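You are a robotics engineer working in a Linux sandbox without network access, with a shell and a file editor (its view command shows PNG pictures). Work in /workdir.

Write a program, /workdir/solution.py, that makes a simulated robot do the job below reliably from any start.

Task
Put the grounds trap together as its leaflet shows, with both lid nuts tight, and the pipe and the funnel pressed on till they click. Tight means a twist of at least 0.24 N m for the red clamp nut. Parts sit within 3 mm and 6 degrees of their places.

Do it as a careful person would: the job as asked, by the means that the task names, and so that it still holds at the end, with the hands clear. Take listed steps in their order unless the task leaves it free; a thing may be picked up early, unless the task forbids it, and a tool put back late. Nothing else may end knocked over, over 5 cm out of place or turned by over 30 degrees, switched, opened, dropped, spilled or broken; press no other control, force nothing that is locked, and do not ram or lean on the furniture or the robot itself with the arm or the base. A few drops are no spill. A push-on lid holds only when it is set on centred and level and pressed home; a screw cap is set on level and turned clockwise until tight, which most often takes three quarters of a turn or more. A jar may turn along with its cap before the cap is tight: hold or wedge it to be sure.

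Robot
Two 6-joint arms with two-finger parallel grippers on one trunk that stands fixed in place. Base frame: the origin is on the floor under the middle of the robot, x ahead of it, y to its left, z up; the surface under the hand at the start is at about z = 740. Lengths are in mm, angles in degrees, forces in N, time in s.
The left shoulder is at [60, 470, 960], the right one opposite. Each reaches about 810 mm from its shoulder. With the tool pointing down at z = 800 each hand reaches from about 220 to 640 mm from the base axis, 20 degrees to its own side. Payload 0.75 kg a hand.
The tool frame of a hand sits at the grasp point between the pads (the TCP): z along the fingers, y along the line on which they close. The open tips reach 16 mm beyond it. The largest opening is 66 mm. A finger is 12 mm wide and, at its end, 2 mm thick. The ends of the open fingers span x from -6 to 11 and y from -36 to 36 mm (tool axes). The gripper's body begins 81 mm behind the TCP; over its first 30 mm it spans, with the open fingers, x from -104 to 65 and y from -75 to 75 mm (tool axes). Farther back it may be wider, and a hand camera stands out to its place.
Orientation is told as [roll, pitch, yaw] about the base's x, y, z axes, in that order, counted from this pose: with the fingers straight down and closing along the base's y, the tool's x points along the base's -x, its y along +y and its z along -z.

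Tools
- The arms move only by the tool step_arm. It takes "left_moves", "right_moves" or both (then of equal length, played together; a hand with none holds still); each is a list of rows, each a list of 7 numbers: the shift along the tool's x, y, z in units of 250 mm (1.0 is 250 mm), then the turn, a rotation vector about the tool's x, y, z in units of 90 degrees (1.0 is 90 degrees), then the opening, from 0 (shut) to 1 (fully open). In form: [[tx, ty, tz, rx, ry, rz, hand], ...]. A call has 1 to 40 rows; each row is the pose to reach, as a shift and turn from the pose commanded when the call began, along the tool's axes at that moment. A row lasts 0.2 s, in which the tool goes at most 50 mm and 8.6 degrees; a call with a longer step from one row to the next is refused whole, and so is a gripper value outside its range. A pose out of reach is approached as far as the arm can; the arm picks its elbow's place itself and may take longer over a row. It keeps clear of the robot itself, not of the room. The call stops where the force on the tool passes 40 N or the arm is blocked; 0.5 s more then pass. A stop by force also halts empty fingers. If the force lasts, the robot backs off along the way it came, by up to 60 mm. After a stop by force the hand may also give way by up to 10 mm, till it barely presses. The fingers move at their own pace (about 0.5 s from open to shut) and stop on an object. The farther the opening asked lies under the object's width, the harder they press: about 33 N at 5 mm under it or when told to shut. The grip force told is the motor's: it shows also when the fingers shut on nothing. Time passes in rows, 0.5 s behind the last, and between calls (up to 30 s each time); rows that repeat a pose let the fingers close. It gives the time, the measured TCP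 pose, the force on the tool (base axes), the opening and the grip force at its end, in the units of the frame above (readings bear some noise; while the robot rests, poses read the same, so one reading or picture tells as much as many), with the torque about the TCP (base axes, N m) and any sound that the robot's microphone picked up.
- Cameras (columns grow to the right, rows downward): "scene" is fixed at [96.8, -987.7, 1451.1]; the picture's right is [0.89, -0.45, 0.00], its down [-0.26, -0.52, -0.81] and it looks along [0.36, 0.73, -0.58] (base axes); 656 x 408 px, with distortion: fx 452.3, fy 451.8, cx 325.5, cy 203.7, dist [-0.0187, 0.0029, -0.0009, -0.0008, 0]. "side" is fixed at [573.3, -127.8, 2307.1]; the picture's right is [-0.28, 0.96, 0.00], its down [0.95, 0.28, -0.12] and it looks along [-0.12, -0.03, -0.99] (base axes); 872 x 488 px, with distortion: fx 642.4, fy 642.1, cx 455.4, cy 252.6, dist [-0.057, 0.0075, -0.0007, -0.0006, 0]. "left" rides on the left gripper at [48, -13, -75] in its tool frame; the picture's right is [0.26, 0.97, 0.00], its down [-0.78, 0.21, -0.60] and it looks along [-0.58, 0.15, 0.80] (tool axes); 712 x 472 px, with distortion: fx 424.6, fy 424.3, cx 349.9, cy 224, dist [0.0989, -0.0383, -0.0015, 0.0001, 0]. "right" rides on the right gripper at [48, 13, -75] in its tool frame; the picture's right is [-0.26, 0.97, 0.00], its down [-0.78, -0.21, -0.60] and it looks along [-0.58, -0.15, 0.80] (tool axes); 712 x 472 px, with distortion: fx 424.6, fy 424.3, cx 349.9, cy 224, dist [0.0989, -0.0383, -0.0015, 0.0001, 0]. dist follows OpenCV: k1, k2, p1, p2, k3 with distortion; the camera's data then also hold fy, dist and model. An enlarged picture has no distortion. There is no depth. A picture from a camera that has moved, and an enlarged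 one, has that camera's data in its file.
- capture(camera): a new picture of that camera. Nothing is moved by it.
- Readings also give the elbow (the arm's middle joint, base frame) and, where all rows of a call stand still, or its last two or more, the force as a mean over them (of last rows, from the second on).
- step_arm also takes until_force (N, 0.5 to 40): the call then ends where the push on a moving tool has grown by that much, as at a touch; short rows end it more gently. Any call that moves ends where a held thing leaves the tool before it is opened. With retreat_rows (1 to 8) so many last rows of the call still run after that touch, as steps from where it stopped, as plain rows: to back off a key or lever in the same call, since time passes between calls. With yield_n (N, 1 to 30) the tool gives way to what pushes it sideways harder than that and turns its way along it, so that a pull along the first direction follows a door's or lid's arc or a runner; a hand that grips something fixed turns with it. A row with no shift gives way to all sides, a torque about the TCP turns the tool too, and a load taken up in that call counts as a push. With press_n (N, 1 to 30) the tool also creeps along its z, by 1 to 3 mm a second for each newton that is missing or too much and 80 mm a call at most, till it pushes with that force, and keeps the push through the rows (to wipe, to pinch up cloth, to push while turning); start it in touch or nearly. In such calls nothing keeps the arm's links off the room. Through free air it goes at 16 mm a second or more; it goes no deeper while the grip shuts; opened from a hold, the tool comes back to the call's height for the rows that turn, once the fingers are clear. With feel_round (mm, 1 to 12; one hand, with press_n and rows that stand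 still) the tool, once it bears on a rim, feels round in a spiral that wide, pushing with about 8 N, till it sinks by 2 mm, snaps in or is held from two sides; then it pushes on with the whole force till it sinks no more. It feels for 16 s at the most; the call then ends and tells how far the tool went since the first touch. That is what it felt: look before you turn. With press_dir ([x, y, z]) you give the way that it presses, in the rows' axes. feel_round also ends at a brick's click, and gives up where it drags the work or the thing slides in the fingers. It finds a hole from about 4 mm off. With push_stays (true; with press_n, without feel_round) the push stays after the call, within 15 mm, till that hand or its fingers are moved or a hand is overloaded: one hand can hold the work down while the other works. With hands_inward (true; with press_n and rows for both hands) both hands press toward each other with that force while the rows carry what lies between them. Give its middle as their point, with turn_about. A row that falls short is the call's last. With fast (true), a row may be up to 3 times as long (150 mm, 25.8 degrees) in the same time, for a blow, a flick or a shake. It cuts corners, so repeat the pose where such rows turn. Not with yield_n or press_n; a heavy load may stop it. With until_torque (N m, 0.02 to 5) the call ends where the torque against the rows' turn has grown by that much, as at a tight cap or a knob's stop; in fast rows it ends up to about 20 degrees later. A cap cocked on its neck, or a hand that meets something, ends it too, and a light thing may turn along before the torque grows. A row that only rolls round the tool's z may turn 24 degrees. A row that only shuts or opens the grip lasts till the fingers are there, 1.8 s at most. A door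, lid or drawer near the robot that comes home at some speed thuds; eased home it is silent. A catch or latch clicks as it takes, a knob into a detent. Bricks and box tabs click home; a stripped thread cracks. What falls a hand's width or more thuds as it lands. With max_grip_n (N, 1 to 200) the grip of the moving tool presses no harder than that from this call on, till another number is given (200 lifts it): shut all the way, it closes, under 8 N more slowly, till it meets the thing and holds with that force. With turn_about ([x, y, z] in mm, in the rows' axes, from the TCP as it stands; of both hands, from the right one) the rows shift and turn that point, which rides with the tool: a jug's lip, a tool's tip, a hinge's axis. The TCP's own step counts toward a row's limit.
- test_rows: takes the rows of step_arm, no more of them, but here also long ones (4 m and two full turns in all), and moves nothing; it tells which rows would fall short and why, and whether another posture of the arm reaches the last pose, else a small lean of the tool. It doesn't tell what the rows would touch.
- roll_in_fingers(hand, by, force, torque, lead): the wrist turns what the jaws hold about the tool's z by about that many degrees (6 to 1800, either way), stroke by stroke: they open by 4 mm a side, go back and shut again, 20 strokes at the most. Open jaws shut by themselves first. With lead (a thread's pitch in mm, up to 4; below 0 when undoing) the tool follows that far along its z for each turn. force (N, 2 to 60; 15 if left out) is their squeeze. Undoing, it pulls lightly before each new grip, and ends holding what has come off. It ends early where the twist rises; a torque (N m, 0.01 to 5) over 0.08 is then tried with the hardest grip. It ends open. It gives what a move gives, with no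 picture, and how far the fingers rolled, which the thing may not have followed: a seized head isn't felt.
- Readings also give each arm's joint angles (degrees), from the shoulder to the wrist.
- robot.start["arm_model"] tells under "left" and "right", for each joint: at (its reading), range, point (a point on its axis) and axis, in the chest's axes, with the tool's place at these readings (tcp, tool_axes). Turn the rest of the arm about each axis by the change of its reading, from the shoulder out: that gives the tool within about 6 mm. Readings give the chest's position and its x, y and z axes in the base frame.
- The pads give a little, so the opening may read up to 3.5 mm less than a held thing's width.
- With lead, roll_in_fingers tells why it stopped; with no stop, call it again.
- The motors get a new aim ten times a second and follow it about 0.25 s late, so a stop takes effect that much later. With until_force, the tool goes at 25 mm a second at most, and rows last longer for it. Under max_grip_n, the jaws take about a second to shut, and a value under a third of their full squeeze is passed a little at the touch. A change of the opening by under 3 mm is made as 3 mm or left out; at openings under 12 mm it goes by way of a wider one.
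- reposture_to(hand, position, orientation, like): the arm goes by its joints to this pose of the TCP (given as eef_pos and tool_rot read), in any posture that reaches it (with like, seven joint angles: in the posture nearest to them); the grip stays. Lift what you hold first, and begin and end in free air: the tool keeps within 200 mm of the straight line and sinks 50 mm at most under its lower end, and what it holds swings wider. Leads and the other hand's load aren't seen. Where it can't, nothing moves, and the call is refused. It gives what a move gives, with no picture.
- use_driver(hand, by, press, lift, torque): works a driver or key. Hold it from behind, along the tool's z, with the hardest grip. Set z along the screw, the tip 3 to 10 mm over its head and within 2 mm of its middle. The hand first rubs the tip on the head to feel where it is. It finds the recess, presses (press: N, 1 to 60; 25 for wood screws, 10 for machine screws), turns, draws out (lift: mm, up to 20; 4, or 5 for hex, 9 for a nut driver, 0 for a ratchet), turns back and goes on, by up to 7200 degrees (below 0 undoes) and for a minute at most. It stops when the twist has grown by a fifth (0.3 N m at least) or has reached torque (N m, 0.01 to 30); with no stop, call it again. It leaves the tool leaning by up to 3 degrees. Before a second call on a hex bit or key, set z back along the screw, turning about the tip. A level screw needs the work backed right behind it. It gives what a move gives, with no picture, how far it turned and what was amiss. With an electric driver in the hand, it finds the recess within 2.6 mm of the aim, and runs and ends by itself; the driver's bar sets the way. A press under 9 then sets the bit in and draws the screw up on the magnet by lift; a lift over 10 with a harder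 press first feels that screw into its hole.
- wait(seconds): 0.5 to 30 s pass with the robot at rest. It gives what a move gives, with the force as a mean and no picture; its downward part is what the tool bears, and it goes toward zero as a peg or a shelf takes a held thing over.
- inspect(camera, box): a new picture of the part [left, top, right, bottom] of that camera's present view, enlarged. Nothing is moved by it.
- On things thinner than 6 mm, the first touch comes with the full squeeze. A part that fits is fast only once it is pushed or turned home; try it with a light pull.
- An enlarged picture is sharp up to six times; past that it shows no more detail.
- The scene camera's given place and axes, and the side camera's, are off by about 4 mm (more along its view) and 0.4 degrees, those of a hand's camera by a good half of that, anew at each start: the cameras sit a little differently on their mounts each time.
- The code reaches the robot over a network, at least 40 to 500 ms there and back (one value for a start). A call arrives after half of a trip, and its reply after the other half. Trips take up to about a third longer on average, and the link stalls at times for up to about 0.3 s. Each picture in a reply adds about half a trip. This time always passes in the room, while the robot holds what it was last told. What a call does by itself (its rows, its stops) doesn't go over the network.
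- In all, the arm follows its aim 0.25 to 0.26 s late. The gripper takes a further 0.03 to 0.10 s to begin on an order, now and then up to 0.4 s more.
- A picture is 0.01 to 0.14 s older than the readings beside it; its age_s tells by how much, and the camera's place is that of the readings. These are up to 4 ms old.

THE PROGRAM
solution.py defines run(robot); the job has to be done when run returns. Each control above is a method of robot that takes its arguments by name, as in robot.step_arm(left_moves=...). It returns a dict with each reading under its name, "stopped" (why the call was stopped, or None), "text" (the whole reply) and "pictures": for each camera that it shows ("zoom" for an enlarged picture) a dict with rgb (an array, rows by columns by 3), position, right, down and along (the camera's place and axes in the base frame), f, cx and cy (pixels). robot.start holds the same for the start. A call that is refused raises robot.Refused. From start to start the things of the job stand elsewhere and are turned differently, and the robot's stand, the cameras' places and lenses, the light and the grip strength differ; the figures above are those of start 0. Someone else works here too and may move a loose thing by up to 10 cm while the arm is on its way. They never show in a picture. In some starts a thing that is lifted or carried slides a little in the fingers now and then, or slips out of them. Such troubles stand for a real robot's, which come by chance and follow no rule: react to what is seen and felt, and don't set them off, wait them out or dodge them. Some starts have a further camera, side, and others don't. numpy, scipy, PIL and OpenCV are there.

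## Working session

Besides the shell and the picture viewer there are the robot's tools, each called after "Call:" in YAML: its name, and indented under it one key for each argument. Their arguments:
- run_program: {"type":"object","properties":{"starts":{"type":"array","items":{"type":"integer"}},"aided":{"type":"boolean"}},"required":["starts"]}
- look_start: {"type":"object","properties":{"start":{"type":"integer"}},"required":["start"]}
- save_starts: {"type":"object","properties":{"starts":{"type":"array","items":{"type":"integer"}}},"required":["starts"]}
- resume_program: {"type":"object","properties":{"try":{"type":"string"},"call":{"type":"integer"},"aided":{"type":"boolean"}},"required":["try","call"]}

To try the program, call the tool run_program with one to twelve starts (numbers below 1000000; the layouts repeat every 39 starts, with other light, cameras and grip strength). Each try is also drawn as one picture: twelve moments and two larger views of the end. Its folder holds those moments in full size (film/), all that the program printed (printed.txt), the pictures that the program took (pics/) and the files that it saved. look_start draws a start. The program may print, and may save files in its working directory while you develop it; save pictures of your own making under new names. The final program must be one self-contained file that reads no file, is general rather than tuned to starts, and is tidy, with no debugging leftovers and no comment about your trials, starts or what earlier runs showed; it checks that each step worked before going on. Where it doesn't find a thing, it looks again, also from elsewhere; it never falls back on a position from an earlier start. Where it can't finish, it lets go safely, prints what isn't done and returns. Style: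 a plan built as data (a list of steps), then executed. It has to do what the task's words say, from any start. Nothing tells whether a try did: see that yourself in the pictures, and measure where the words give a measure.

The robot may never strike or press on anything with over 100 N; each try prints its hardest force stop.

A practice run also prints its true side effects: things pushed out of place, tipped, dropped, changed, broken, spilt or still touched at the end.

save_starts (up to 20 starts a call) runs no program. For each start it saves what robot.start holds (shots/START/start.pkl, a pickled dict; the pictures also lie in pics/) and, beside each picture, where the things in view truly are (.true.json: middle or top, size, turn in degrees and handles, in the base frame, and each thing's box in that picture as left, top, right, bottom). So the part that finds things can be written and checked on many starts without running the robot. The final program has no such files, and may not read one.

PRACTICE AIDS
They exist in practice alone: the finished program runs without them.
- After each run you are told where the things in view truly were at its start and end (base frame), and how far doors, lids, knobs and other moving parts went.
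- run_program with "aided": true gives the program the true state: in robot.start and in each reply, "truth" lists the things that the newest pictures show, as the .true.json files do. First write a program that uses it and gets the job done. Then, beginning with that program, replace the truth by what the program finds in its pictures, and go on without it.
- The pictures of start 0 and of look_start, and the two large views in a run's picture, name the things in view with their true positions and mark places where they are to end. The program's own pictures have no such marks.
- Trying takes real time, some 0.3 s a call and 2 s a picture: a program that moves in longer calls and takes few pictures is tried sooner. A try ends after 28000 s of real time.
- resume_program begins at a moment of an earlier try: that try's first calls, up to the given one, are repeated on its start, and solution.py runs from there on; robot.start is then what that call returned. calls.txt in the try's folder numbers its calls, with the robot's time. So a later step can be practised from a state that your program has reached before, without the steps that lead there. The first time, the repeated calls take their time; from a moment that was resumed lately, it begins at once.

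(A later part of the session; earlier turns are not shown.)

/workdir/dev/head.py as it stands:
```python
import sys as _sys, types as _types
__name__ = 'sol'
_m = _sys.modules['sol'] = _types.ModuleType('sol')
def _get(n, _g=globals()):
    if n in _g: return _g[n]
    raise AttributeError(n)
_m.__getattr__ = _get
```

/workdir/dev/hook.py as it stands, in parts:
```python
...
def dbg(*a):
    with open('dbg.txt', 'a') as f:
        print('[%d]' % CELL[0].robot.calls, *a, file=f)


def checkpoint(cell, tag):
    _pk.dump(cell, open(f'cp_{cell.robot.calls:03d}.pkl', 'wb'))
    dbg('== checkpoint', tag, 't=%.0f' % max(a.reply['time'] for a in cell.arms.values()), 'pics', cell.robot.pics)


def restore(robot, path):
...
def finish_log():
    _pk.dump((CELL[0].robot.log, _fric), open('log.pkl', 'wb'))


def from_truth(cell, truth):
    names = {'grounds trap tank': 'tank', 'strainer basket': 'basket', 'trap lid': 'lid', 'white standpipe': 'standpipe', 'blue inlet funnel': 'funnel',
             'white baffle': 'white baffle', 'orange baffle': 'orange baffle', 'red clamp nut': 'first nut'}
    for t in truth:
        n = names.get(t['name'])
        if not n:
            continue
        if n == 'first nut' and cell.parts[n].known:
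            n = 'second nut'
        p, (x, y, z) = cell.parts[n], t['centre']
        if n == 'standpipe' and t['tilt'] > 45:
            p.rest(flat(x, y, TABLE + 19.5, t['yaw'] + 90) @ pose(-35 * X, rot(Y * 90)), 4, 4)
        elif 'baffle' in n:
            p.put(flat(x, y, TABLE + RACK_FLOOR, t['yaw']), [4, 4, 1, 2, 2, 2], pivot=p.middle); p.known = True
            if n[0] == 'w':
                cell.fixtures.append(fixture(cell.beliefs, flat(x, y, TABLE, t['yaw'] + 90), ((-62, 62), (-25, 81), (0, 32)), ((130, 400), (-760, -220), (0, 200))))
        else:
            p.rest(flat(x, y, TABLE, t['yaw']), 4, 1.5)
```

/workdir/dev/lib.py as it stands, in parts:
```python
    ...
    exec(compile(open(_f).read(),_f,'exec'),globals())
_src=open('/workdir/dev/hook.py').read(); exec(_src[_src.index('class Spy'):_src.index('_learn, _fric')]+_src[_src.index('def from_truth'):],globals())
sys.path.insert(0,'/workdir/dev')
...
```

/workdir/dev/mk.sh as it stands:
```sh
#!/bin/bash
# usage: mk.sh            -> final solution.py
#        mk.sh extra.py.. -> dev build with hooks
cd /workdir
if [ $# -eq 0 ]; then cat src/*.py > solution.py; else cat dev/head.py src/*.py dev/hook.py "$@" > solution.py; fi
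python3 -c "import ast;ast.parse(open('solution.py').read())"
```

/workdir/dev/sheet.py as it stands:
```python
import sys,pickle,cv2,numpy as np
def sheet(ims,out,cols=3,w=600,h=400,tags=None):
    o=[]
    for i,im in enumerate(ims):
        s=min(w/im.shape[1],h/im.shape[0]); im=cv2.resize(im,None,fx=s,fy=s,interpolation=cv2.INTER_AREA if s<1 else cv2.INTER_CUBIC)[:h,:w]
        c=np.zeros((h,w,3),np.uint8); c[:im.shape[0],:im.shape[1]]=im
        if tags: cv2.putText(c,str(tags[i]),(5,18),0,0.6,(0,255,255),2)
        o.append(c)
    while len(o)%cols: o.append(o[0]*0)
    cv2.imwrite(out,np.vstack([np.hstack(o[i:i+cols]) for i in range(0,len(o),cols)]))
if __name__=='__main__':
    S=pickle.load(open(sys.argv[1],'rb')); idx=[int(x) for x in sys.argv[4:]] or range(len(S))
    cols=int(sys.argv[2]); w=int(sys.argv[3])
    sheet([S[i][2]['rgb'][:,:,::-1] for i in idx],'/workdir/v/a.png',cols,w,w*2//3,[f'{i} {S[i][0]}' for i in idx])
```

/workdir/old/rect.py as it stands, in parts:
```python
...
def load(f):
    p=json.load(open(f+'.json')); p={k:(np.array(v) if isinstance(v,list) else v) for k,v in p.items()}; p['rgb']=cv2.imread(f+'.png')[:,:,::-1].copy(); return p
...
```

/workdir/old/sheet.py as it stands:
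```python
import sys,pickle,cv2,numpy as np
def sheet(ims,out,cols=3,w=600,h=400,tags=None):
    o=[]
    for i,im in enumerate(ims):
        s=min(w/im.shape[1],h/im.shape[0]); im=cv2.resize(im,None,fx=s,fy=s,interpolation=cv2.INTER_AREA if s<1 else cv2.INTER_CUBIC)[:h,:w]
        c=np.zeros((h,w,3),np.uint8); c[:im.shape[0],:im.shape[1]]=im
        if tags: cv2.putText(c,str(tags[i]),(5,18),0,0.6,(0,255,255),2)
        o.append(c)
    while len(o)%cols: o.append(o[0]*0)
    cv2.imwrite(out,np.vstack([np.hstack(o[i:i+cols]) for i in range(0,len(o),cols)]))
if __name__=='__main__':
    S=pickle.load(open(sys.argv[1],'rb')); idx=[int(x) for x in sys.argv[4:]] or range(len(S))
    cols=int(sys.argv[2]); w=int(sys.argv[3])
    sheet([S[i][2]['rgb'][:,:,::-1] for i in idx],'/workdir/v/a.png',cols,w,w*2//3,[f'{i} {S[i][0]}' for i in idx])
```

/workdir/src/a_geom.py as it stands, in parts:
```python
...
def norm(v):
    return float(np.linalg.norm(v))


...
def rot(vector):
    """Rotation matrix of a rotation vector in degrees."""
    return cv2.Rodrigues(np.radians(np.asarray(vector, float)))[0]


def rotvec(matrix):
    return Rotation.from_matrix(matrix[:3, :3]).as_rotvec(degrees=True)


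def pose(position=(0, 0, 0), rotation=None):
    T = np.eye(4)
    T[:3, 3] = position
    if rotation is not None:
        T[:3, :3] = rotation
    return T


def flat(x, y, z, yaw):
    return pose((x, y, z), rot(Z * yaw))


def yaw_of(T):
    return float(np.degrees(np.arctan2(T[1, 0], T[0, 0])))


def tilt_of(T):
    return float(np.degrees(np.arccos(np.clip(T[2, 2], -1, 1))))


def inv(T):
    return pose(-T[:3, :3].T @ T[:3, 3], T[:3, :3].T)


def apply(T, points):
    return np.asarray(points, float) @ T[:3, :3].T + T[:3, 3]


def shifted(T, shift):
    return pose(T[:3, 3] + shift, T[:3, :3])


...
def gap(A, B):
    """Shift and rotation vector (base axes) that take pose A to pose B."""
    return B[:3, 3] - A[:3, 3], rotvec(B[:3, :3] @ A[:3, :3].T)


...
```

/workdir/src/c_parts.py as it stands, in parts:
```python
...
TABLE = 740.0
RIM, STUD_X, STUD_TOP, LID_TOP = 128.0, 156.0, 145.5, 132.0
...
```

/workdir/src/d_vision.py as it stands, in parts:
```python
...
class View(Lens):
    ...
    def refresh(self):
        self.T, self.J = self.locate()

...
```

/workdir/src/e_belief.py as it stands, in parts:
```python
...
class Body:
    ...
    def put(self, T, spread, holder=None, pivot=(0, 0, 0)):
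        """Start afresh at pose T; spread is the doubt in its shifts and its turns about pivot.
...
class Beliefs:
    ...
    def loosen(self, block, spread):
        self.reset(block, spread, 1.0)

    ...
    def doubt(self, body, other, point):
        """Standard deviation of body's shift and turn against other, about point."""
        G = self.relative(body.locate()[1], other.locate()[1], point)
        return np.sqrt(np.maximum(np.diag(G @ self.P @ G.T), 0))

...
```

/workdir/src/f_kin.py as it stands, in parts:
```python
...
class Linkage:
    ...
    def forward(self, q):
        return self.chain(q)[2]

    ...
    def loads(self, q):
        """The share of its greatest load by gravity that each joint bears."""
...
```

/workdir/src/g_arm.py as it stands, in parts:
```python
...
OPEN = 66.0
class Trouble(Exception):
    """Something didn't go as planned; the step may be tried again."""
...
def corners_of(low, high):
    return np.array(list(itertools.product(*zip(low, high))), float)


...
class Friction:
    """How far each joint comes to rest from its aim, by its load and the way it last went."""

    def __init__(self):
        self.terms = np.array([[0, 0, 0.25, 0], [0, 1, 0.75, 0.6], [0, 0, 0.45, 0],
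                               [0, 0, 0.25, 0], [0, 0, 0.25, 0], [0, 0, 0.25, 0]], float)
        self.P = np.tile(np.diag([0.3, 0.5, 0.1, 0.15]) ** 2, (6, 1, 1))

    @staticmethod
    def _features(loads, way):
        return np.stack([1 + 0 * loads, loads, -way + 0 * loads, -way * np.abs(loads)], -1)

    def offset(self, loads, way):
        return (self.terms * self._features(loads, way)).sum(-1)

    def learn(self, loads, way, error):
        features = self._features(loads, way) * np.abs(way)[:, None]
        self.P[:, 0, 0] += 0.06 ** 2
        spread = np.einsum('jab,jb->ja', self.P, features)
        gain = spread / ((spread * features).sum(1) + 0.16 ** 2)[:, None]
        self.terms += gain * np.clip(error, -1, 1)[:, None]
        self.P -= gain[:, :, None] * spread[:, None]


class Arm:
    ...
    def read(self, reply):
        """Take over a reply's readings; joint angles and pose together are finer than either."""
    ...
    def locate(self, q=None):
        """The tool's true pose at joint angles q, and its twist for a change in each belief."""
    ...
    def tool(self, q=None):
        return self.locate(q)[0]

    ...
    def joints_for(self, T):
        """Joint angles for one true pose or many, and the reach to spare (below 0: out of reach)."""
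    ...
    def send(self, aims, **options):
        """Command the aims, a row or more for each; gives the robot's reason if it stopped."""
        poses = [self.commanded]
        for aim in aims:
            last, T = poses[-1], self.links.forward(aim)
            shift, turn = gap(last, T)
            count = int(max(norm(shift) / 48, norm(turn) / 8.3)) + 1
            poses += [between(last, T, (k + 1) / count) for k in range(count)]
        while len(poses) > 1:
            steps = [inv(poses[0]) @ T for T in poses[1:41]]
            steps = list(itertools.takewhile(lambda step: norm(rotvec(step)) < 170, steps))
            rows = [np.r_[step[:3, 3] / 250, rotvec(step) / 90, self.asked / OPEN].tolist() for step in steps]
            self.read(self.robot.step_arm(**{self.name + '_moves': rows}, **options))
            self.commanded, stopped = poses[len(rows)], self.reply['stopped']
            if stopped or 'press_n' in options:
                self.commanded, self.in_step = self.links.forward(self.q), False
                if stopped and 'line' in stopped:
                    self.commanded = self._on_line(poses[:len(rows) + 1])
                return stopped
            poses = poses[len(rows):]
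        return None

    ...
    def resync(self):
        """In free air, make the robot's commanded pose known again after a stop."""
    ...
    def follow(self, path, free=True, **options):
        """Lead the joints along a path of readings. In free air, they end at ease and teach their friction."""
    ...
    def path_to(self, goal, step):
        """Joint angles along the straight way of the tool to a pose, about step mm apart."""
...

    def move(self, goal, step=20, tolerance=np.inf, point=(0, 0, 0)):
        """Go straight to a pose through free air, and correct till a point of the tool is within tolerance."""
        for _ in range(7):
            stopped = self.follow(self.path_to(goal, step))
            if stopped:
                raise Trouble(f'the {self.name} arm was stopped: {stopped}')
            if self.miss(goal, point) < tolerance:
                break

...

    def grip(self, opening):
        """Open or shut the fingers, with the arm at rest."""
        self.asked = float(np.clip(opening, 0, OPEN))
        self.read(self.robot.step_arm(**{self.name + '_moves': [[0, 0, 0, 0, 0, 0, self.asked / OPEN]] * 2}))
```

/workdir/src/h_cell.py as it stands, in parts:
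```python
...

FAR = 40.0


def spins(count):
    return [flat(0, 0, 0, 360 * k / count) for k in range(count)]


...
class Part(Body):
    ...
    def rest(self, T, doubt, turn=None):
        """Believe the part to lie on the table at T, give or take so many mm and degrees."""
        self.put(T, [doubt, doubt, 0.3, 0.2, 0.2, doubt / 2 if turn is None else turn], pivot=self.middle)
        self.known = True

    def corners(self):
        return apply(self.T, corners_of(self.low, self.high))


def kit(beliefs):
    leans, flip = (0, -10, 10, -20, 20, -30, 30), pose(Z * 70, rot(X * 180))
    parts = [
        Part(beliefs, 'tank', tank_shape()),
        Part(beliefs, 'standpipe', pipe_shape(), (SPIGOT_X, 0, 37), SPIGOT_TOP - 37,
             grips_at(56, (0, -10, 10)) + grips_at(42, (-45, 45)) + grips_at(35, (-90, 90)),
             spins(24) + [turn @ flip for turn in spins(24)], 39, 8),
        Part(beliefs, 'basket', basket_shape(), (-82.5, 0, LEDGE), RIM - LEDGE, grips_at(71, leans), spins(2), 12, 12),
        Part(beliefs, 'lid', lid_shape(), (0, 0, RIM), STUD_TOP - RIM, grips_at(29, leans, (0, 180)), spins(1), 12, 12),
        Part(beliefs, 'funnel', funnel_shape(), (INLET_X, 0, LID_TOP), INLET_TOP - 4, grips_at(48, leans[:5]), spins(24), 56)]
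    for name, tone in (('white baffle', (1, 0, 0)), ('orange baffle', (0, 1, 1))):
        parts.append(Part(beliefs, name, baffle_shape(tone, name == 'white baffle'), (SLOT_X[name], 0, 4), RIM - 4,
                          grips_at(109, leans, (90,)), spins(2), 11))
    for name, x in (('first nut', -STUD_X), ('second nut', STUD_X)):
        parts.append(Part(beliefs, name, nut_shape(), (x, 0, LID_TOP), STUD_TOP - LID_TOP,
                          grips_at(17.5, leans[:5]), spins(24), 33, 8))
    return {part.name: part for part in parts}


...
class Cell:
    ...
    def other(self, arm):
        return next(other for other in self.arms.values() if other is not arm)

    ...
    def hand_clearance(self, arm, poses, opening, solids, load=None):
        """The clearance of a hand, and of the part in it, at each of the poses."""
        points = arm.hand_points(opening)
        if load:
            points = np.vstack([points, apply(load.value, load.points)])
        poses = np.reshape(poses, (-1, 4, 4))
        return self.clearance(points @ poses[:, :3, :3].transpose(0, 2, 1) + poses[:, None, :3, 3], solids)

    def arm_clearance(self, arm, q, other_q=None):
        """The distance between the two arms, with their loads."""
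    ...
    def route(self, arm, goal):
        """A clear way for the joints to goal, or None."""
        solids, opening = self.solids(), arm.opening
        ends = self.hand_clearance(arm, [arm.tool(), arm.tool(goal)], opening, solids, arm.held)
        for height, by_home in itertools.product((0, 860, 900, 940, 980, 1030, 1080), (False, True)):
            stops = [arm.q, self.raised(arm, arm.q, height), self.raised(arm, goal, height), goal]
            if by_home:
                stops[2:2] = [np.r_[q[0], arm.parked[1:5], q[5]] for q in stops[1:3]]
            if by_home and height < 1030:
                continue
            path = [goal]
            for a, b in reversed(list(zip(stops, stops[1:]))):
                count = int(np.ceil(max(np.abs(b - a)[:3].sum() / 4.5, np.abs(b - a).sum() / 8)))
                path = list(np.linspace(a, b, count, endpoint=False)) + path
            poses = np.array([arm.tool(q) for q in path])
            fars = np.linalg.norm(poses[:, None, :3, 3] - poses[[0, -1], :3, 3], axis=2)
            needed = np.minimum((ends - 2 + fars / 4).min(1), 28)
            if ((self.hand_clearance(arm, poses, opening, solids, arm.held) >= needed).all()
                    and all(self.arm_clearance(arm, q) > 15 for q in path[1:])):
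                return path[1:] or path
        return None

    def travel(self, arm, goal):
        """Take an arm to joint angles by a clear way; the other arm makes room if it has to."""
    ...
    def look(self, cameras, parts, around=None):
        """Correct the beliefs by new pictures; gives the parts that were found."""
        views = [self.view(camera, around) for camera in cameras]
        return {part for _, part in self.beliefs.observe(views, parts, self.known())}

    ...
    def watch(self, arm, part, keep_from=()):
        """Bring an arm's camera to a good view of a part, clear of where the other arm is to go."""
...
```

View /workdir/v/a.png

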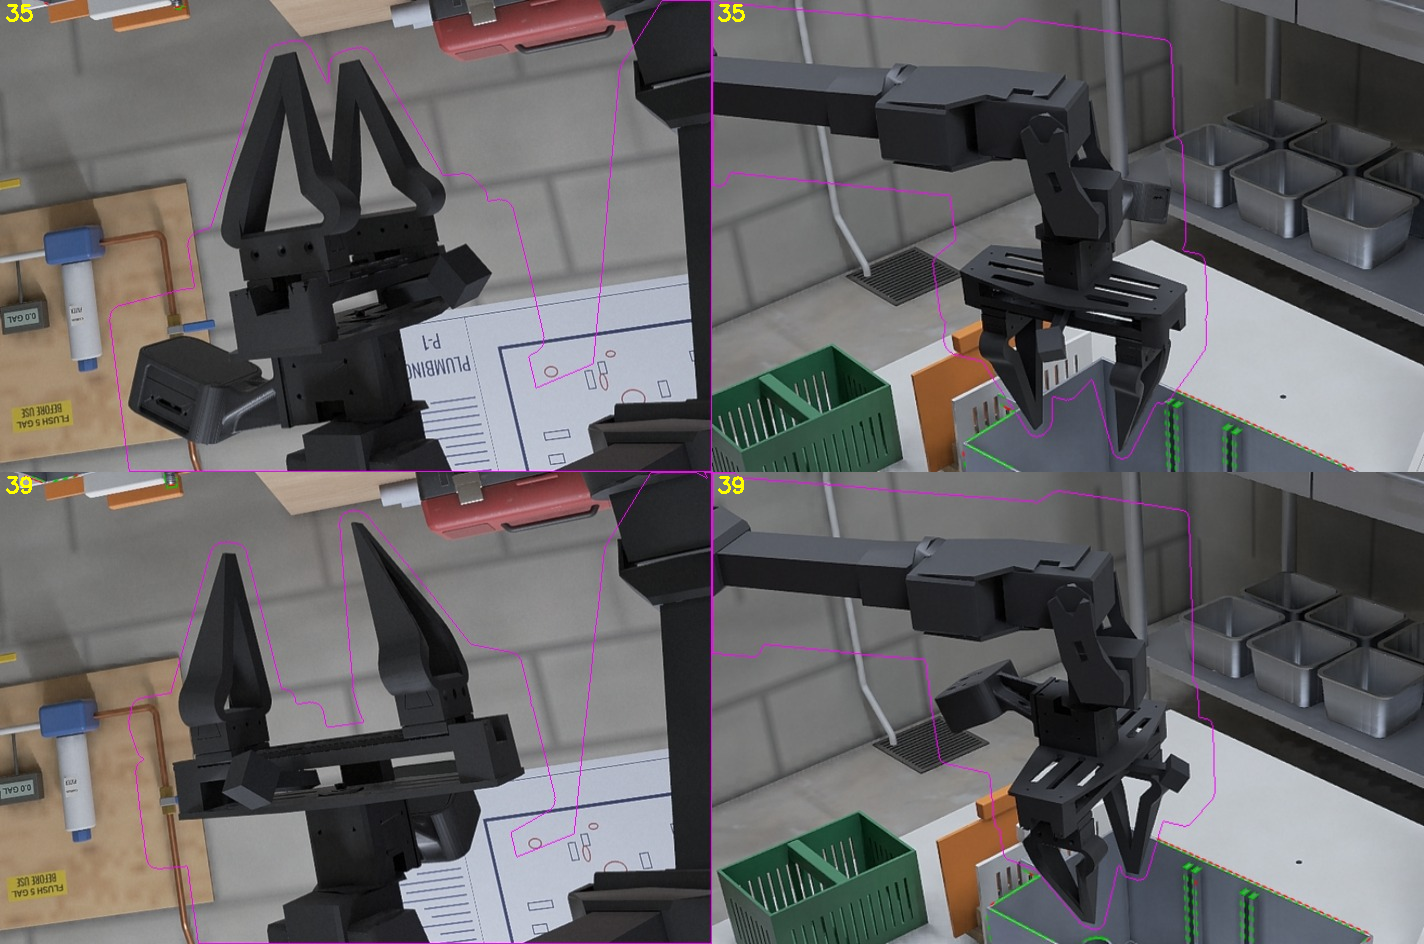

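```bash
cd /workdir && python3 - <<'E'
s=open('src/g_arm.py').read()
a=s.index("    def move(self, goal"); b=s.index("    def grip(self")
s=s[:a]+'''    def move(self, goal, step=20, tolerance=np.inf, points=((0, 0, 0),)):
        """Go straight to a pose through free air, and correct till points of the tool are within tolerance."""
        for tries in range(8):
            stopped = self.follow(self.path_to(goal, step))
            if stopped:
                raise Trouble(f'the {self.name} arm was stopped: {stopped}')
            misses = (apply(goal, points) - apply(self.tool(), points)) * (1, 1, 0.4)
            if np.linalg.norm(misses, axis=1).max() < tolerance * (1 + tries / 6):
                break

    def feel(self, goal, step, force):
        """Go straight toward a pose till something pushes back; tells whether anything did."""
        return bool(self.follow(self.path_to(goal, step), free=False, until_force=force))

    def stay(self, rows=2, **options):
        """Hold the commanded pose for some rows."""
        moves = [[0, 0, 0, 0, 0, 0, self.asked / OPEN]] * rows
        self.read(self.robot.step_arm(**{self.name + '_moves': moves}, **options))
        if self.reply['stopped'] or 'press_n' in options:
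            self.commanded, self.in_step = self.links.forward(self.q), False

    def ease(self):
        """Stop pushing, and stay put."""
        self.send([self.q - self.friction.offset(self.links.loads(self.q), 0)])

    def grip(self, opening):
        self.asked = float(np.clip(opening, 0, OPEN))
        self.stay()
'''
s=s.replace("if stopped or 'press_n' in options:\n                self.commanded, self.in_step = self.links.forward(self.q), False\n                if stopped and 'line' in stopped:","if stopped:\n                self.commanded, self.in_step = self.links.forward(self.q), False\n                if 'line' in stopped:")
open('src/g_arm.py','w').write(s)
E
cat > src/j_hand.py <<'E'


# ----------------------------------------------------------------------------------------------
# Picking and placing
# ----------------------------------------------------------------------------------------------

STANDOFF, LIFT = 65.0, 40.0


def backed(T, distance):
    """A tool pose, or many, drawn back along the fingers."""
    return T @ pose(-Z * distance)


def tool_costs(cell, arm, part, poses, lift, solids):
    """How awkward each tool pose is for gripping or releasing a part; infinite where it can't be."""
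    stations = np.array([poses, backed(poses, STANDOFF), pose(Z * lift) @ poses])
    spare = arm.joints_for(stations)[1].min(0)
    costs = np.full(spare.shape, np.inf)
    good = (spare > 0) & (poses[..., 2, 2] < -0.65)
    if good.any():
        room = np.minimum(cell.hand_clearance(arm, poses[good], part.opening, solids),
                          cell.hand_clearance(arm, backed(poses[good], 30), part.opening, solids))
        lean = np.degrees(np.arccos(np.minimum(-poses[good][:, 2, 2], 1)))
        costs[good] = np.where(room < 2, np.inf, lean / 10 + 8 / (1 + spare[good] / 8) + 40 / np.maximum(room, 2))
    return costs


def grip_costs(cell, part, T, lift=LIFT, solids=None):
    """The cost of each arm, grip and turn for a part at pose T."""
    poses = T @ part.turns[None] @ part.grips[:, None]
    solids = cell.solids(part) if solids is None else solids
    return np.array([tool_costs(cell, arm, part, poses, lift, solids) for arm in cell.arms.values()])


def seat_costs(cell, part):
    """The cost of each arm and grip for fitting a part."""
    cell.tank.refresh()
    costs = grip_costs(cell, part, cell.tank.T @ part.seat, part.entry + 12).min(2)
    if 'nut' in part.name:
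        costs[:, 1:] = np.inf
    return costs


def take(cell, part, onward):
    """Pick a part up so that it can go on; onward holds the later cost of each arm and grip."""
    for _ in range(4):
        part.refresh()
        costs = grip_costs(cell, part, part.T) + onward[..., None]
        side, grip, turn = np.unravel_index(costs.argmin(), costs.shape)
        if np.isinf(costs.min()):
            raise Trouble(f'no way to grip the {part.name}')
        arm, hold = list(cell.arms.values())[side], part.turns[turn] @ part.grips[grip]
        planned = part.T @ hold
        if arm.asked < OPEN:
            arm.grip(OPEN)
        cell.travel(arm, arm.joints_for(backed(planned, STANDOFF))[0])
        if part not in cell.look([arm.name], [part]):
            raise Trouble(f'the {part.name} is not where it was')
        if norm(gap(planned, part.T @ hold)[0]) < 12:
            break
    grasp = part.T @ hold
    arm.grip(part.opening)
    arm.move(backed(grasp, 32), tolerance=2.5)
    arm.move(grasp, step=8, tolerance=1.2)
    dbg('grasp', part.name, arm.name, grip, turn, 'miss', np.r_[gap(grasp, arm.tool())], 'F', arm.force, 'cost', costs.min())
    arm.grip(0)
    dbg('shut', arm.opening, 'F', arm.force, 'moved', np.r_[gap(grasp, arm.tool())])
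    if abs(arm.opening + 1.5 - part.width) > 4:
        arm.grip(part.opening)
        arm.move(backed(grasp, STANDOFF))
        raise Trouble(f'the fingers missed the {part.name}')
    off = inv(arm.tool()) @ grasp
    in_hand = pose(off[:3, 3] * (1, 0, 1), rot(Y * rotvec(off)[1])) @ inv(part.grips[grip])
    part.put(in_hand, [0.8, 0.4, 0.8, 0.6, 1.2, 0.6], holder=arm, pivot=part.grips[grip][:3, 3])
    arm.held = part
    arm.move(shifted(arm.tool(), Z * LIFT), step=8)
    dbg('lifted', arm.opening, 'F', arm.force)
    return arm


def let_go(cell, arm, holder=None):
    """Open the fingers and draw back; the part stays on the table or on its holder."""
    part = arm.held
    arm.ease()
    part.refresh()
    arm.grip(part.opening)
    arm.held = None
    if holder:
        part.put(inv(holder.locate()[0]) @ part.T, [1, 1, 1, 1, 1, 1], holder, part.middle)
    else:
        part.rest(part.T, 2)
    arm.follow(arm.path_to(backed(arm.tool(), STANDOFF), 8), free=False)
    arm.resync()


def put_down(cell, arm, T):
    """Set the part in a hand down on the table, at T or a turn of it."""
    part = arm.held
    poses = T @ part.turns @ inv(part.value)
    goal = poses[tool_costs(cell, arm, part, poses, LIFT, cell.solids()).argmin()]
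    cell.travel(arm, arm.joints_for(shifted(goal, Z * LIFT))[0])
    arm.move(shifted(goal, Z * 8), step=10, tolerance=2.5)
    touched = arm.feel(shifted(goal, -Z * 1.5), 1.5, 8)
    dbg('put down', touched, np.r_[gap(goal, arm.tool())], 'F', arm.force)
    placed = goal @ part.value
    let_go(cell, arm)
    part.rest(shifted(placed, (part.T - placed)[:3, 3] * (1, 1, 0)), 2)


def free_spots(cell, part):
    """Poses in which a part could stand on the table, nearest first."""
    part.refresh()
    here, solids = apply(part.T, part.middle), cell.solids(part)
    places = np.array([(x, y, TABLE) for x in range(240, 560, 35) for y in range(-490, 640, 35)], float)
    stands = [pose()] if len(part.turns) > 2 else spins(8)[:8 // len(part.turns)]
    if part.name == 'standpipe':
        stands += [turn @ pose((-35, 0, 19.5), rot(Y * 90)) for turn in spins(8)[:4]]
    for place in sorted(places, key=lambda place: norm(place - here)):
        for stand in stands:
            T = shifted(stand, place)
            points = apply(T, part.points)
            if cell.on_bench(points).all() and cell.clearance(points, solids, table=False) > 22:
                yield T


def fetch(cell, part):
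    """Get a part into a hand that can fit it, setting it down on the way as often as that takes."""
    for _ in range(4):
        part.refresh()
        now, goal = grip_costs(cell, part, part.T).min(2), seat_costs(cell, part)
        if np.isfinite(now + goal).any():
            return take(cell, part, goal)
        spot, costs = stopover(cell, part, now, goal)
        put_down(cell, take(cell, part, costs), spot)
    raise Trouble(f'the {part.name} cannot be brought into a good grip')


def stopover(cell, part, now, goal):
    """A spot that brings a part nearer to a grip for its goal, and the costs of the grips there."""
    spots, direct = [], []
    for T in free_spots(cell, part):
        spots.append((T, grip_costs(cell, part, T).min(2)))
        total = (now + spots[-1][1]).min() + (spots[-1][1] + goal).min()
        if np.isfinite(total):
            direct.append((total + len(spots) / 50, spots[-1]))
        if len(direct) > 12 or len(spots) > 400:
            break
    if not direct:
        later = np.min([costs + (costs + goal).min() for _, costs in spots] + [goal + np.inf], axis=0)
        direct = [((now + costs).min() + (costs + later).min(), (T, costs)) for T, costs in spots]
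    total, best = min(direct, key=lambda entry: entry[0], default=(np.inf, None))
    if np.isinf(total):
        raise Trouble(f'no way to bring the {part.name} to its place')
    return best
E
python3 - <<'E'
s=open('/workdir/src/h_cell.py').read()
s=s.replace('''    @staticmethod
    def clearance(''','''    def on_bench(self, points, margin=15):
        """Whether points lie over the bench, which the rack is screwed to."""
        local = apply(inv(self.bench), points)
        return (local[..., 0] > BENCH_NEAR + margin) & (local[..., 1] < BENCH_LEFT - margin)

    @staticmethod
    def clearance(''')
s=s.replace("FAR = 40.0\n","FAR = 40.0\nBENCH_NEAR, BENCH_LEFT = -290.0, 272.0\n")
open('/workdir/src/h_cell.py','w').write(s)
s=open('/workdir/dev/hook.py').read()
s=s.replace("                cell.fixtures.append(","                cell.bench = flat(x, y, TABLE, t['yaw'] + 90)\n                cell.fixtures.append(")
open('/workdir/dev/hook.py','w').write(s)
E
cat > /tmp/e3.py <<'E'

def tr(cell,n):
    cell.robot.capture(camera='scene'); t=cell.robot.truth
    for k in t:
        if n in k: dbg('truth',k,t[k]['centre'],t[k]['yaw'],t[k]['tilt'],t[k]['foot_top_z'],'tank',t['grounds trap tank']['centre'],t['grounds trap tank']['yaw'])
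def txt(arm):
    return [l for l in arm.reply['text'].split('\n') if not l.startswith(('left','right','chest','time'))]
def over(cell,arm,part,watch):
    tank=cell.tank
    poses=tank.T@part.seat@part.turns@inv(part.value)
    turn=part.turns[tool_costs(cell,arm,part,poses,part.entry+12,cell.solids()).argmin()]
    def at(h):
        tank.refresh(); return shifted(tank.T@part.seat@turn@inv(part.value),Z*h)
    cell.travel(arm,arm.joints_for(at(part.entry+25))[0])
    arm.move(at(part.entry+10))
    cams=[arm.name]
    if watch:
        cell.watch(cell.other(arm),part,[arm.joints_for(at(0))[0]]); cams.append(cell.other(arm).name)
    cell.beliefs.loosen(part,[1.5,0.1,1.5,.2,2,.2]); part.refresh()
    for k in range(2):
        v0=part.value
        cell.look(cams,[tank,part],np.vstack([part.corners(),apply(tank.T@part.seat,corners_of(part.low,part.high))]) if watch else None)
        dbg('inhand change',np.r_[gap(v0,part.value)],'doubt',cell.beliefs.doubt(part,tank,part.T[:3,3]).round(2).tolist())
        feet=apply(part.value,[(0,0,0)] if len(part.turns)>2 else corners_of(part.low,part.high)[::2])
        arm.move(at(part.entry+4),tolerance=0.6,points=feet); part.refresh()
        dbg('aligned',np.r_[gap(at(part.entry+4),arm.tool())])
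    return at
def state(tag,cell,arm,part):
    part.refresh(); cell.tank.refresh(); rel=inv(cell.tank.T@part.seat)@part.T
    dbg(tag,'rel',rel[:3,3],'tilt %.1f yaw %.1f'%(tilt_of(rel),yaw_of(rel)),'F',arm.force,'open',arm.opening,txt(arm))
def slide(cell,name):
    part=cell.parts[name]; arm=fetch(cell,part); checkpoint(cell,'holding '+name); at=over(cell,arm,part,True)
    state('hover',cell,arm,part)
    for h,step in ((part.entry-14,1.5),(6,5),(-2,1.5)):
        t=arm.feel(at(h),step,10); state('feel %d'%h,cell,arm,part)
        if t and h>0: break
    let_go(cell,arm,cell.tank); cell.look([arm.name],[cell.tank,part]); state('after',cell,arm,part); tr(cell,name); checkpoint(cell,'done '+name)
def run(robot):
    cell=restore(robot,'/workdir/runs/012_start2/cp_030.pkl'); tank=cell.tank
    cell.bench=flat(470,297,740,0)
    try:
        part=cell.parts['standpipe']; arm=fetch(cell,part); checkpoint(cell,'holding pipe'); at=over(cell,arm,part,True)
        state('hover',cell,arm,part)
        arm.feel(at(0),1.5,8); state('feel',cell,arm,part)
        arm.stay(5,press_n=28,feel_round=4); state('press',cell,arm,part)
        let_go(cell,arm,tank); cell.look([arm.name],[tank,part]); state('after',cell,arm,part); tr(cell,'pipe'); checkpoint(cell,'pipe')
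        for n in ('white baffle','orange baffle','basket'): slide(cell,n)
    finally: finish_log()
E
dev/mk.sh /tmp/e3.py
```

```text
(no output)
```

Call:
resume_program:
  try: "012_start2"
  call: 30
  aided: true

```text
start 2: the program crashed; ended at 252 s after 42 calls; force stops 0; side effects: trap pipe is still touched; picture: runs/013_start2/film.png
truly, at the start (base frame, mm): grounds trap tank middle [438.0, 85.0, 813.0], turned 95.0 degrees; white baffle middle [470.0, 297.0, 811.0], turned -90.0 degrees; orange baffle middle [470.0, 354.0, 811.0], turned -90.0 degrees; strainer basket middle [321.0, 461.0, 780.0], turned -92.0 degrees; trap lid middle [398.0, -271.0, 758.0], turned 9.0 degrees; white standpipe middle [254.0, 65.0, 759.0], turned 101.0 degrees; red clamp nut middle [237.0, -54.0, 748.0], turned -29.0 degrees; red clamp nut middle [294.0, 168.0, 748.0], turned -50.0 degrees; blue inlet funnel middle [264.0, 274.0, 765.0], turned 59.0 degrees
truly, at the end (base frame, mm): grounds trap tank middle [438.0, 85.0, 813.0], turned 95.0 degrees; white baffle middle [470.0, 297.0, 811.0], turned -90.0 degrees; orange baffle middle [470.0, 354.0, 811.0], turned -90.0 degrees; strainer basket middle [321.0, 461.0, 780.0], turned -92.0 degrees; trap lid middle [398.0, -271.0, 758.0], turned 9.0 degrees; white standpipe middle [517.0, 490.0, 815.0], turned 95.0 degrees; red clamp nut middle [237.0, -54.0, 748.0], turned -29.0 degrees; red clamp nut middle [294.0, 168.0, 748.0], turned -50.0 degrees; blue inlet funnel middle [264.0, 274.0, 765.0], turned 59.0 degrees
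Traceback (most recent call last):
  File "solution.py", line 1681, in run
    part=cell.parts['standpipe']; arm=fetch(cell,part); checkpoint(cell,'holding pipe'); at=over(cell,arm,part,True)
                                                                                            ~~~~^^^^^^^^^^^^^^^^^^^^
  File "solution.py", line 1653, in over
    cell.travel(arm,arm.joints_for(at(part.entry+25))[0])
    ~~~~~~~~~~~^^^^^^^^^^^^^^^^^^^^^^^^^^^^^^^^^^^^^^^^^^
  File "solution.py", line 1278, in travel
    raise Trouble(f'no clear way for the {arm.name} arm')
sol.Trouble: no clear way for the left arm
```

```bash
cd /workdir/runs/013* && cat dbg.txt
```

```text
[33] look 0.3s standp 0.91(176) d2.1/0.2
[36] grasp standpipe left 5 0 miss [-0.1  1.  -0.5  0.2  0.1  0.1] F [ 0.   0.1 -0.7] cost 13.863123917806107
[37] shut 35.5 F [-0.3  2.6  0.3] moved [0.2 0.7 0.3 0.3 0.  0.1]
[38] lifted 35.5 F [-0.1  1.2 -0.4]
[42] put down True [ 1.5 -1.1  0.3  0.1 -0.4 -0.1] F [0.7 0.2 0. ]
[50] look 0.1s standp 0.69(310) d2.5/0.2
[54] grasp standpipe left 4 12 miss [-0.1 -1.1  2.1  0.1  0.1 -0.1] F [-2.3 -0.7 -0.9] cost 16.78619546248018
[55] shut 36.8 F [ 0.2 -0.6  0.3] moved [ 0.9 -1.4  2.6 -0.1 -0.1 -0.1]
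[56] lifted 36.8 F [ 0.1 -0.2 -1.1]
[60] put down False [ 1.4  0.1  0.2 -0.  -0.1  0.1] F [-3.2 -0.5  5.2]
[66] look 0.1s standp 0.57(390) d0.7/0.2
[70] grasp standpipe left 0 19 miss [ 0.4  0.2 -0.4  0.1 -0.1 -0. ] F [ 1.6 -0.2 -0.5] cost 4.319513787993122
[71] shut 37.8 F [-1.2  0.4  0.1] moved [ 0.   0.2 -0.3  0.1  0.1 -0. ]
[72] lifted 37.8 F [ 3.4  0.8 -0.4]
[72] == checkpoint holding pipe t=252 pics 11
```

```bash
cd /workdir/dev && cat > /tmp/t.py <<'E'
from lib import *
cell=pickle.load(open('../runs/013_start2/cp_072.pkl','rb')); arm=cell.arms['left']; part=arm.held; tank=cell.tank
poses=tank.T@part.seat@part.turns@inv(part.value)
c=tool_costs(cell,arm,part,poses,part.entry+12,cell.solids()); print(c[:24])
turn=part.turns[c.argmin()]
for h in (25,60,90,120):
    T=shifted(tank.T@part.seat@turn@inv(part.value),Z*(part.entry+h)); q,s=arm.joints_for(T); print(T[:3,3],q,s,cell.hand_clearance(arm,[T],arm.opening,cell.solids(),part),cell.arm_clearance(arm,q), cell.route(arm,q) is not None)
E
python3 -c "exec(open('/tmp/t.py').read())"
```

```text
[2.89 6.83  inf  inf  inf  inf  inf  inf  inf  inf  inf 5.68 4.44 5.68  inf  inf  inf  inf  inf  inf  inf  inf  inf 6.83]
[431.25 183.16 881.41] [ -37.86   27.27   85.81    0.31   66.75 -129.17] 117.76081125133823 [18.67] 612.2113579099992 False
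[431.25 183.16 916.41] [ -37.87   24.94   82.58    0.31   72.31 -129.17] 107.74487466445851 [18.65] 612.9352929489535 True
[431.25 183.16 946.41] [ -37.87   23.43   79.09    0.31   77.3  -129.18] 97.38583111715116 [29.22] 607.0796925357141 True
[431.25 183.16 976.41] [ -37.87   22.41   74.89    0.31   82.51 -129.18] 85.49241740135824 [40.] 597.3874997516889 True
```

```bash
cd /workdir && python3 - <<'E'
s=open('src/h_cell.py').read()
s=s.replace("needed = np.minimum((ends - 2 + fars / 4).min(1), 28)","needed = np.minimum((0.8 * ends + np.maximum(fars - 50, 0) / 4).min(1), 28)")
open('src/h_cell.py','w').write(s)
s=open('/tmp/e3.py').read()
s=s.replace("tank.refresh(); return shifted(tank.T@part.seat@turn@inv(part.value),Z*h)","tank.refresh(); return tank.T@pose(Z*h)@part.seat@turn@inv(part.value)")
s=s.replace("at(part.entry+25))[0])","at(max(part.entry+25,RIM+20-part.seat[2,3])))[0])")
s=s.replace("012_start2/cp_030","013_start2/cp_072").replace("arm=fetch(cell,part); checkpoint(cell,'holding pipe');","arm=part.holder;")
open('/tmp/e3.py','w').write(s)
E
dev/mk.sh /tmp/e3.py
```

```text
(no output)
```

Call:
resume_program:
  try: "013_start2"
  call: 72
  aided: true

```text
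start 2: the program crashed; ended at 340 s after 39 calls; force stops 3, the hardest at 65 N; side effects: trap tank is still touched; picture: runs/014_start2/film.png
truly, at the start (base frame, mm): grounds trap tank middle [438.0, 85.0, 813.0], turned 95.0 degrees; white baffle middle [470.0, 297.0, 811.0], turned -90.0 degrees; orange baffle middle [470.0, 354.0, 811.0], turned -90.0 degrees; strainer basket middle [321.0, 461.0, 780.0], turned -92.0 degrees; trap lid middle [398.0, -271.0, 758.0], turned 9.0 degrees; white standpipe middle [254.0, 65.0, 759.0], turned 101.0 degrees; red clamp nut middle [237.0, -54.0, 748.0], turned -29.0 degrees; red clamp nut middle [294.0, 168.0, 748.0], turned -50.0 degrees; blue inlet funnel middle [264.0, 274.0, 765.0], turned 59.0 degrees
truly, at the end (base frame, mm): grounds trap tank middle [464.0, 86.0, 813.0], turned 88.0 degrees; white baffle middle [470.0, 297.0, 811.0], turned -90.0 degrees; orange baffle middle [470.0, 354.0, 811.0], turned -90.0 degrees; strainer basket middle [321.0, 461.0, 780.0], turned -92.0 degrees; trap lid middle [398.0, -271.0, 758.0], turned 9.0 degrees; white standpipe middle [455.0, 452.0, 760.0], turned -148.0 degrees; red clamp nut middle [237.0, -54.0, 748.0], turned -29.0 degrees; red clamp nut middle [294.0, 168.0, 748.0], turned -50.0 degrees; blue inlet funnel middle [264.0, 274.0, 765.0], turned 59.0 degrees
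Traceback (most recent call last):
  File "solution.py", line 1686, in run
    for n in ('white baffle','orange baffle','basket'): slide(cell,n)
                                                        ~~~~~^^^^^^^^
  File "solution.py", line 1671, in slide
    part=cell.parts[name]; arm=fetch(cell,part); checkpoint(cell,'holding '+name); at=over(cell,arm,part,True)
                               ~~~~~^^^^^^^^^^^
  File "solution.py", line 1494, in fetch
    return take(cell, part, goal)
  File "solution.py", line 1418, in take
    cell.travel(arm, arm.joints_for(backed(planned, STANDOFF))[0])
    ~~~~~~~~~~~^^^^^^^^^^^^^^^^^^^^^^^^^^^^^^^^^^^^^^^^^^^^^^^^^^^
  File "solution.py", line 1278, in travel
    raise Trouble(f'no clear way for the {arm.name} arm')
sol.Trouble: no clear way for the left arm
```

```bash
cd /workdir/runs/014* && cat dbg.txt
```

```text
[78] look 0.5s tank 0.00(21),0.58(710) d0.3/0.1 | standp 0.00(93),0.00(151) d0.2/0.0
[78] inhand change [0. 0. 0. 0. 0. 0.] doubt [1.94, 3.12, 1.97, 1.8, 1.29, 1.21]
[86] aligned [-169.5  121.2  -33.4    8.9  -30.5  -40.7]
[88] look 0.6s tank 0.00(10),0.59(711) d0.1/0.0 | standp 0.00(69),0.00(162) d0.1/0.0
[88] inhand change [0. 0. 0. 0. 0. 0.] doubt [2.15, 3.06, 2.04, 1.67, 1.48, 1.19]
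[96] aligned [-167.6  140.6  -29.3    9.7  -31.9  -43.3]
[96] hover rel [149.4 125.2   7.2] tilt 32.5 yaw -40.2 F [ 0.4 -3.5 -1.1] open 0.0 []
[101] feel rel [32.7 95.6 16.7] tilt 5.6 yaw -17.9 F [-2.   0.3  4.8] open 0.0 ["stopped in row 4 (left hand): the force on the tool changed by as much as was asked; the commanded pose now lies on the row's line, as far along as the tool got"]
[102] press rel [ 30.8  93.  -19.6] tilt 9.6 yaw -15.2 F [-4.   1.8  6. ] open 0.0 ['the left tool went since the first touch: [-1.1, -0.7, -36.7]', 'stops so far: 1, the hardest at 65 N', 'stopped in row 5 (left hand): the force on the tool passed its limit at 65 N (the readings are from after the stop); the commanded pose is now the measured one']
[107] look 0.3s tank 0.00(149) d0.0/0.0 | standp 0.00(142) d0.0/0.0
[107] after rel [ 32.1  93.6 -18.1] tilt 4.9 yaw -13.9 F [-10.7   3.2  10.5] open 53.3 ['stops so far: 3, the hardest at 65 N']
[108] truth white standpipe [455.0, 452.0, 760.0] -148.0 90 [732.0, 787.0] tank [464.0, 86.0, 813.0] 88.0
[108] == checkpoint pipe t=327 pics 17
```

```bash
cd /workdir && cat > dev/lg.py <<'E'
import sys,glob,pickle,numpy as np
np.set_printoptions(precision=1,suppress=True,linewidth=200)
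log,_=pickle.load(open(glob.glob(f'/workdir/runs/{sys.argv[1]}*/log.pkl')[0],'rb')); a,b=int(sys.argv[2]),int(sys.argv[3])
for n,name,kw,r in log:
    if a<=n<=b:
        h='left' if 'left_moves' in kw or kw.get('hand')=='left' else 'right'
        if 'left_eef_pos' not in r: print(n,name,kw); continue
        rows=kw.get(h+'_moves',[]); o={k:v for k,v in kw.items() if 'moves' not in k and k not in('like','hand','position','orientation')}
        print(n,name[:7],h[0],len(rows),o or '','t',r['time'],r[h+'_eef_pos'],r[h+'_tool_rot'],'F',r[h+'_force'],'op',r[h+'_opening'],r[h+'_grasp_force'],[l[:150] for l in r['text'].split('\n') if not l.startswith(('left','right','chest','time','stops so'))] or '')
E
python3 dev/lg.py 014 73 82; head -80 runs/014*/calls.txt | tail -12
```

```text
73 step_ar l 30  t 258.6 [272.6, 251.7, 857.5] [-21.8, -9.6, 65.3] F [1.8, -2.8, -1.5] op 0.0 22.4 
74 step_ar l 16  t 259.6 [259.4, 287.2, 829.8] [-26.4, -13.8, 58.9] F [1.2, -0.7, 1.0] op 0.0 22.7 
75 step_ar r 40  t 268.5 [351.4, 44.1, 1036.3] [50.9, 59.3, -20.7] F [-2.9, -2.9, 0.1] op 65.9 0.1 
76 step_ar r 6  t 270.3 [327.7, 81.6, 1008.9] [41.0, 67.5, -31.9] F [0.8, 0.2, -0.5] op 65.9 0.0 
77 inspect {'camera': 'left', 'box': [0, 0, 547, 362]}
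78 inspect {'camera': 'right', 'box': [249, 102, 656, 372]}
79 step_ar l 19  t 272.2 [257.0, 289.6, 827.4] [-26.0, -14.6, 56.9] F [0.0, -1.9, -0.1] op 0.0 23.0 
80 step_ar l 20  t 273.1 [256.2, 291.9, 826.6] [-25.8, -14.7, 56.9] F [-0.4, -1.7, -0.7] op 0.0 23.3 
81 step_ar l 20  t 273.9 [256.4, 295.0, 825.3] [-25.5, -15.5, 55.8] F [0.3, -2.0, 0.1] op 0.0 22.6 
82 step_ar l 21  t 274.7 [256.1, 297.5, 825.6] [-25.6, -15.9, 54.8] F [1.5, -2.8, -1.3] op 0.0 22.6 
69 246.4 s step_arm
70 247.9 s step_arm
71 249.3 s step_arm
72 251.7 s step_arm
73 258.6 s step_arm
74 259.6 s step_arm
75 268.5 s step_arm
76 270.3 s step_arm
77 270.4 s inspect
78 270.6 s inspect
79 272.2 s step_arm
80 273.1 s step_arm
```

View /workdir/runs/014_start2/film.png

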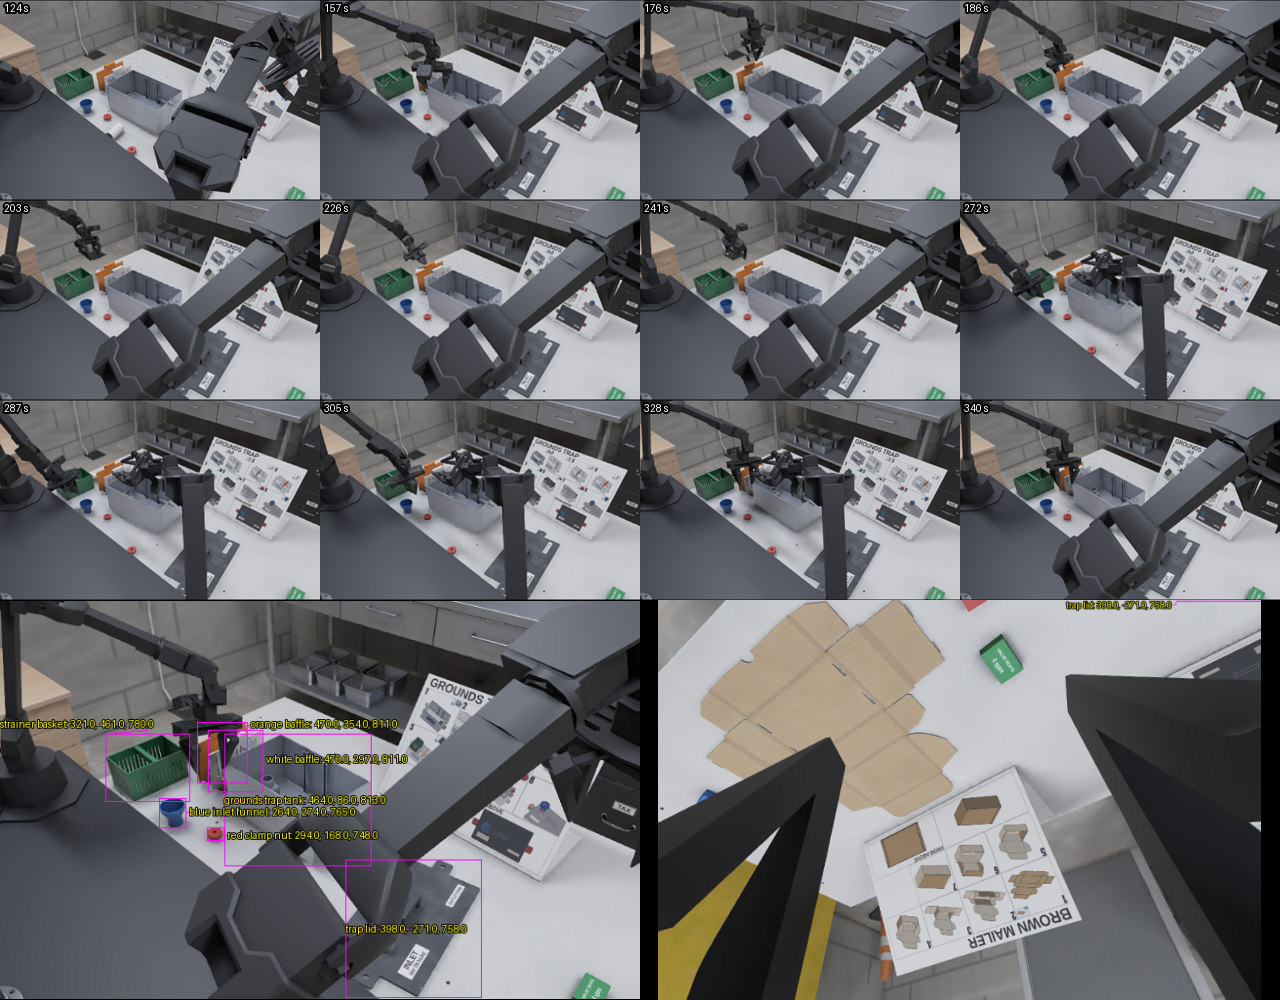

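```bash
cd /workdir && python3 - <<'E'
import pickle,glob,numpy as np
log,_=pickle.load(open(glob.glob('runs/014*/log.pkl')[0],'rb'))
for n,name,kw,r in log[:2]:
    print(n,r['stopped']); print(r['text']); print(np.round(kw['left_moves'],2)[[0,1,2,-1]])
log,_=pickle.load(open(glob.glob('runs/013*/log.pkl')[0],'rb'))
print(log[-1][3]['text'][:300])
E
```

```text
73 None
time: 258.6
left_eef_pos: [272.6, 251.7, 857.5]
left_tool_rot: [-21.8, -9.6, 65.3]
left_force: [1.8, -2.8, -1.5]
left_torque: [-0.04, 0.02, 0.02]
left_opening: 0.0
left_grasp_force: 22.4
left_joint angles: [58.4, -1.8, 0.0, 139.3, -36.3, 34.3, 150.7]
left_elbow: [85.9, 427.1, 1261.9]
right_eef_pos: [242.8, -538.1, 1203.4]
right_tool_rot: [-0.1, -10.0, -20.4]
right_force: [-0.1, -0.5, 0.5]
right_torque: [-0.02, -0.01, 0.01]
right_opening: 65.9
right_grasp_force: 0.1
right_joint angles: [-20.3, -30.2, 0.0, 90.0, -0.2, 110.1, 0.1]
right_elbow: [-33.1, -436.1, 1249.0]
left joints allow a turn about the tool's z of: [320.0, -20.0]
chest position: [-0.1, -0.1, 959.8]
chest axes: [[1.0, 0.0, 0.0], [0.0, 1.0, 0.0], [0.0, 0.0, 1.0]]
[[-0.02 -0.01 -0.13  0.   -0.01  0.    0.  ]
 [-0.03 -0.01 -0.23  0.   -0.01  0.    0.  ]
 [-0.03 -0.01 -0.33  0.   -0.01  0.    0.  ]
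 [ 0.86 -0.94 -0.45  0.01  0.01 -0.72  0.  ]]
74 None
time: 259.6
left_eef_pos: [259.4, 287.2, 829.8]
left_tool_rot: [-26.4, -13.8, 58.9]
left_force: [1.2, -0.7, 1.0]
left_torque: [0.1, -0.06, -0.02]
left_opening: 0.0
left_grasp_force: 22.7
left_joint angles: [59.7, -2.2, 0.0, 151.6, -64.2, 26.4, 173.1]
left_elbow: [84.0, 428.0, 1262.0]
left hand out of reach, approached as far as the arm can: row 2 (row 2: joint 6 at its end (1 is at the shoulder); short by 41.0 mm and 7.0 degrees)
right_eef_pos: [242.8, -538.1, 1203.4]
right_tool_rot: [-0.1, -10.0, -20.4]
right_force: [0.6, -1.1, 0.6]
right_torque: [0.03, -0.02, -0.01]
right_opening: 65.9
right_grasp_force: 0.0
right_joint angles: [-20.3, -30.2, 0.0, 90.0, -0.2, 110.1, 0.1]
right_elbow: [-33.1, -436.1, 1249.0]
left joints allow a turn about the tool's z of: [350.0, 0.0]
chest position: [-0.1, -0.1, 959.8]
chest axes: [[1.0, 0.0, 0.0], [0.0, 1.0, 0.0], [0.0, 0.0, 1.0]]
[[-0.07  0.14  0.09  0.05 -0.01  0.07  0.  ]
 [-0.13  0.28  0.18  0.11 -0.03  0.13  0.  ]
 [-0.2   0.42  0.28  0.16 -0.04  0.2   0.  ]
 [-0.01 -0.    0.31 -0.01  0.   -0.    0.  ]]
time: 252.1
left_eef_pos: [516.5, 489.8, 836.3]
left_tool_rot: [0.5, 0.3, 26.1]
left_force: [3.4, 0.8, -0.4]
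left_torque: [-0.01, 0.07, -0.03]
left_opening: 37.8
left_grasp_force: 29.3
left_joint angles: [-2.3, 30.0, 0.0, 91.0, -0.4, 59.6, 23.9]
left_elbow: [260.8, 477.9, 1189.9]
right_eef_pos: [242
```

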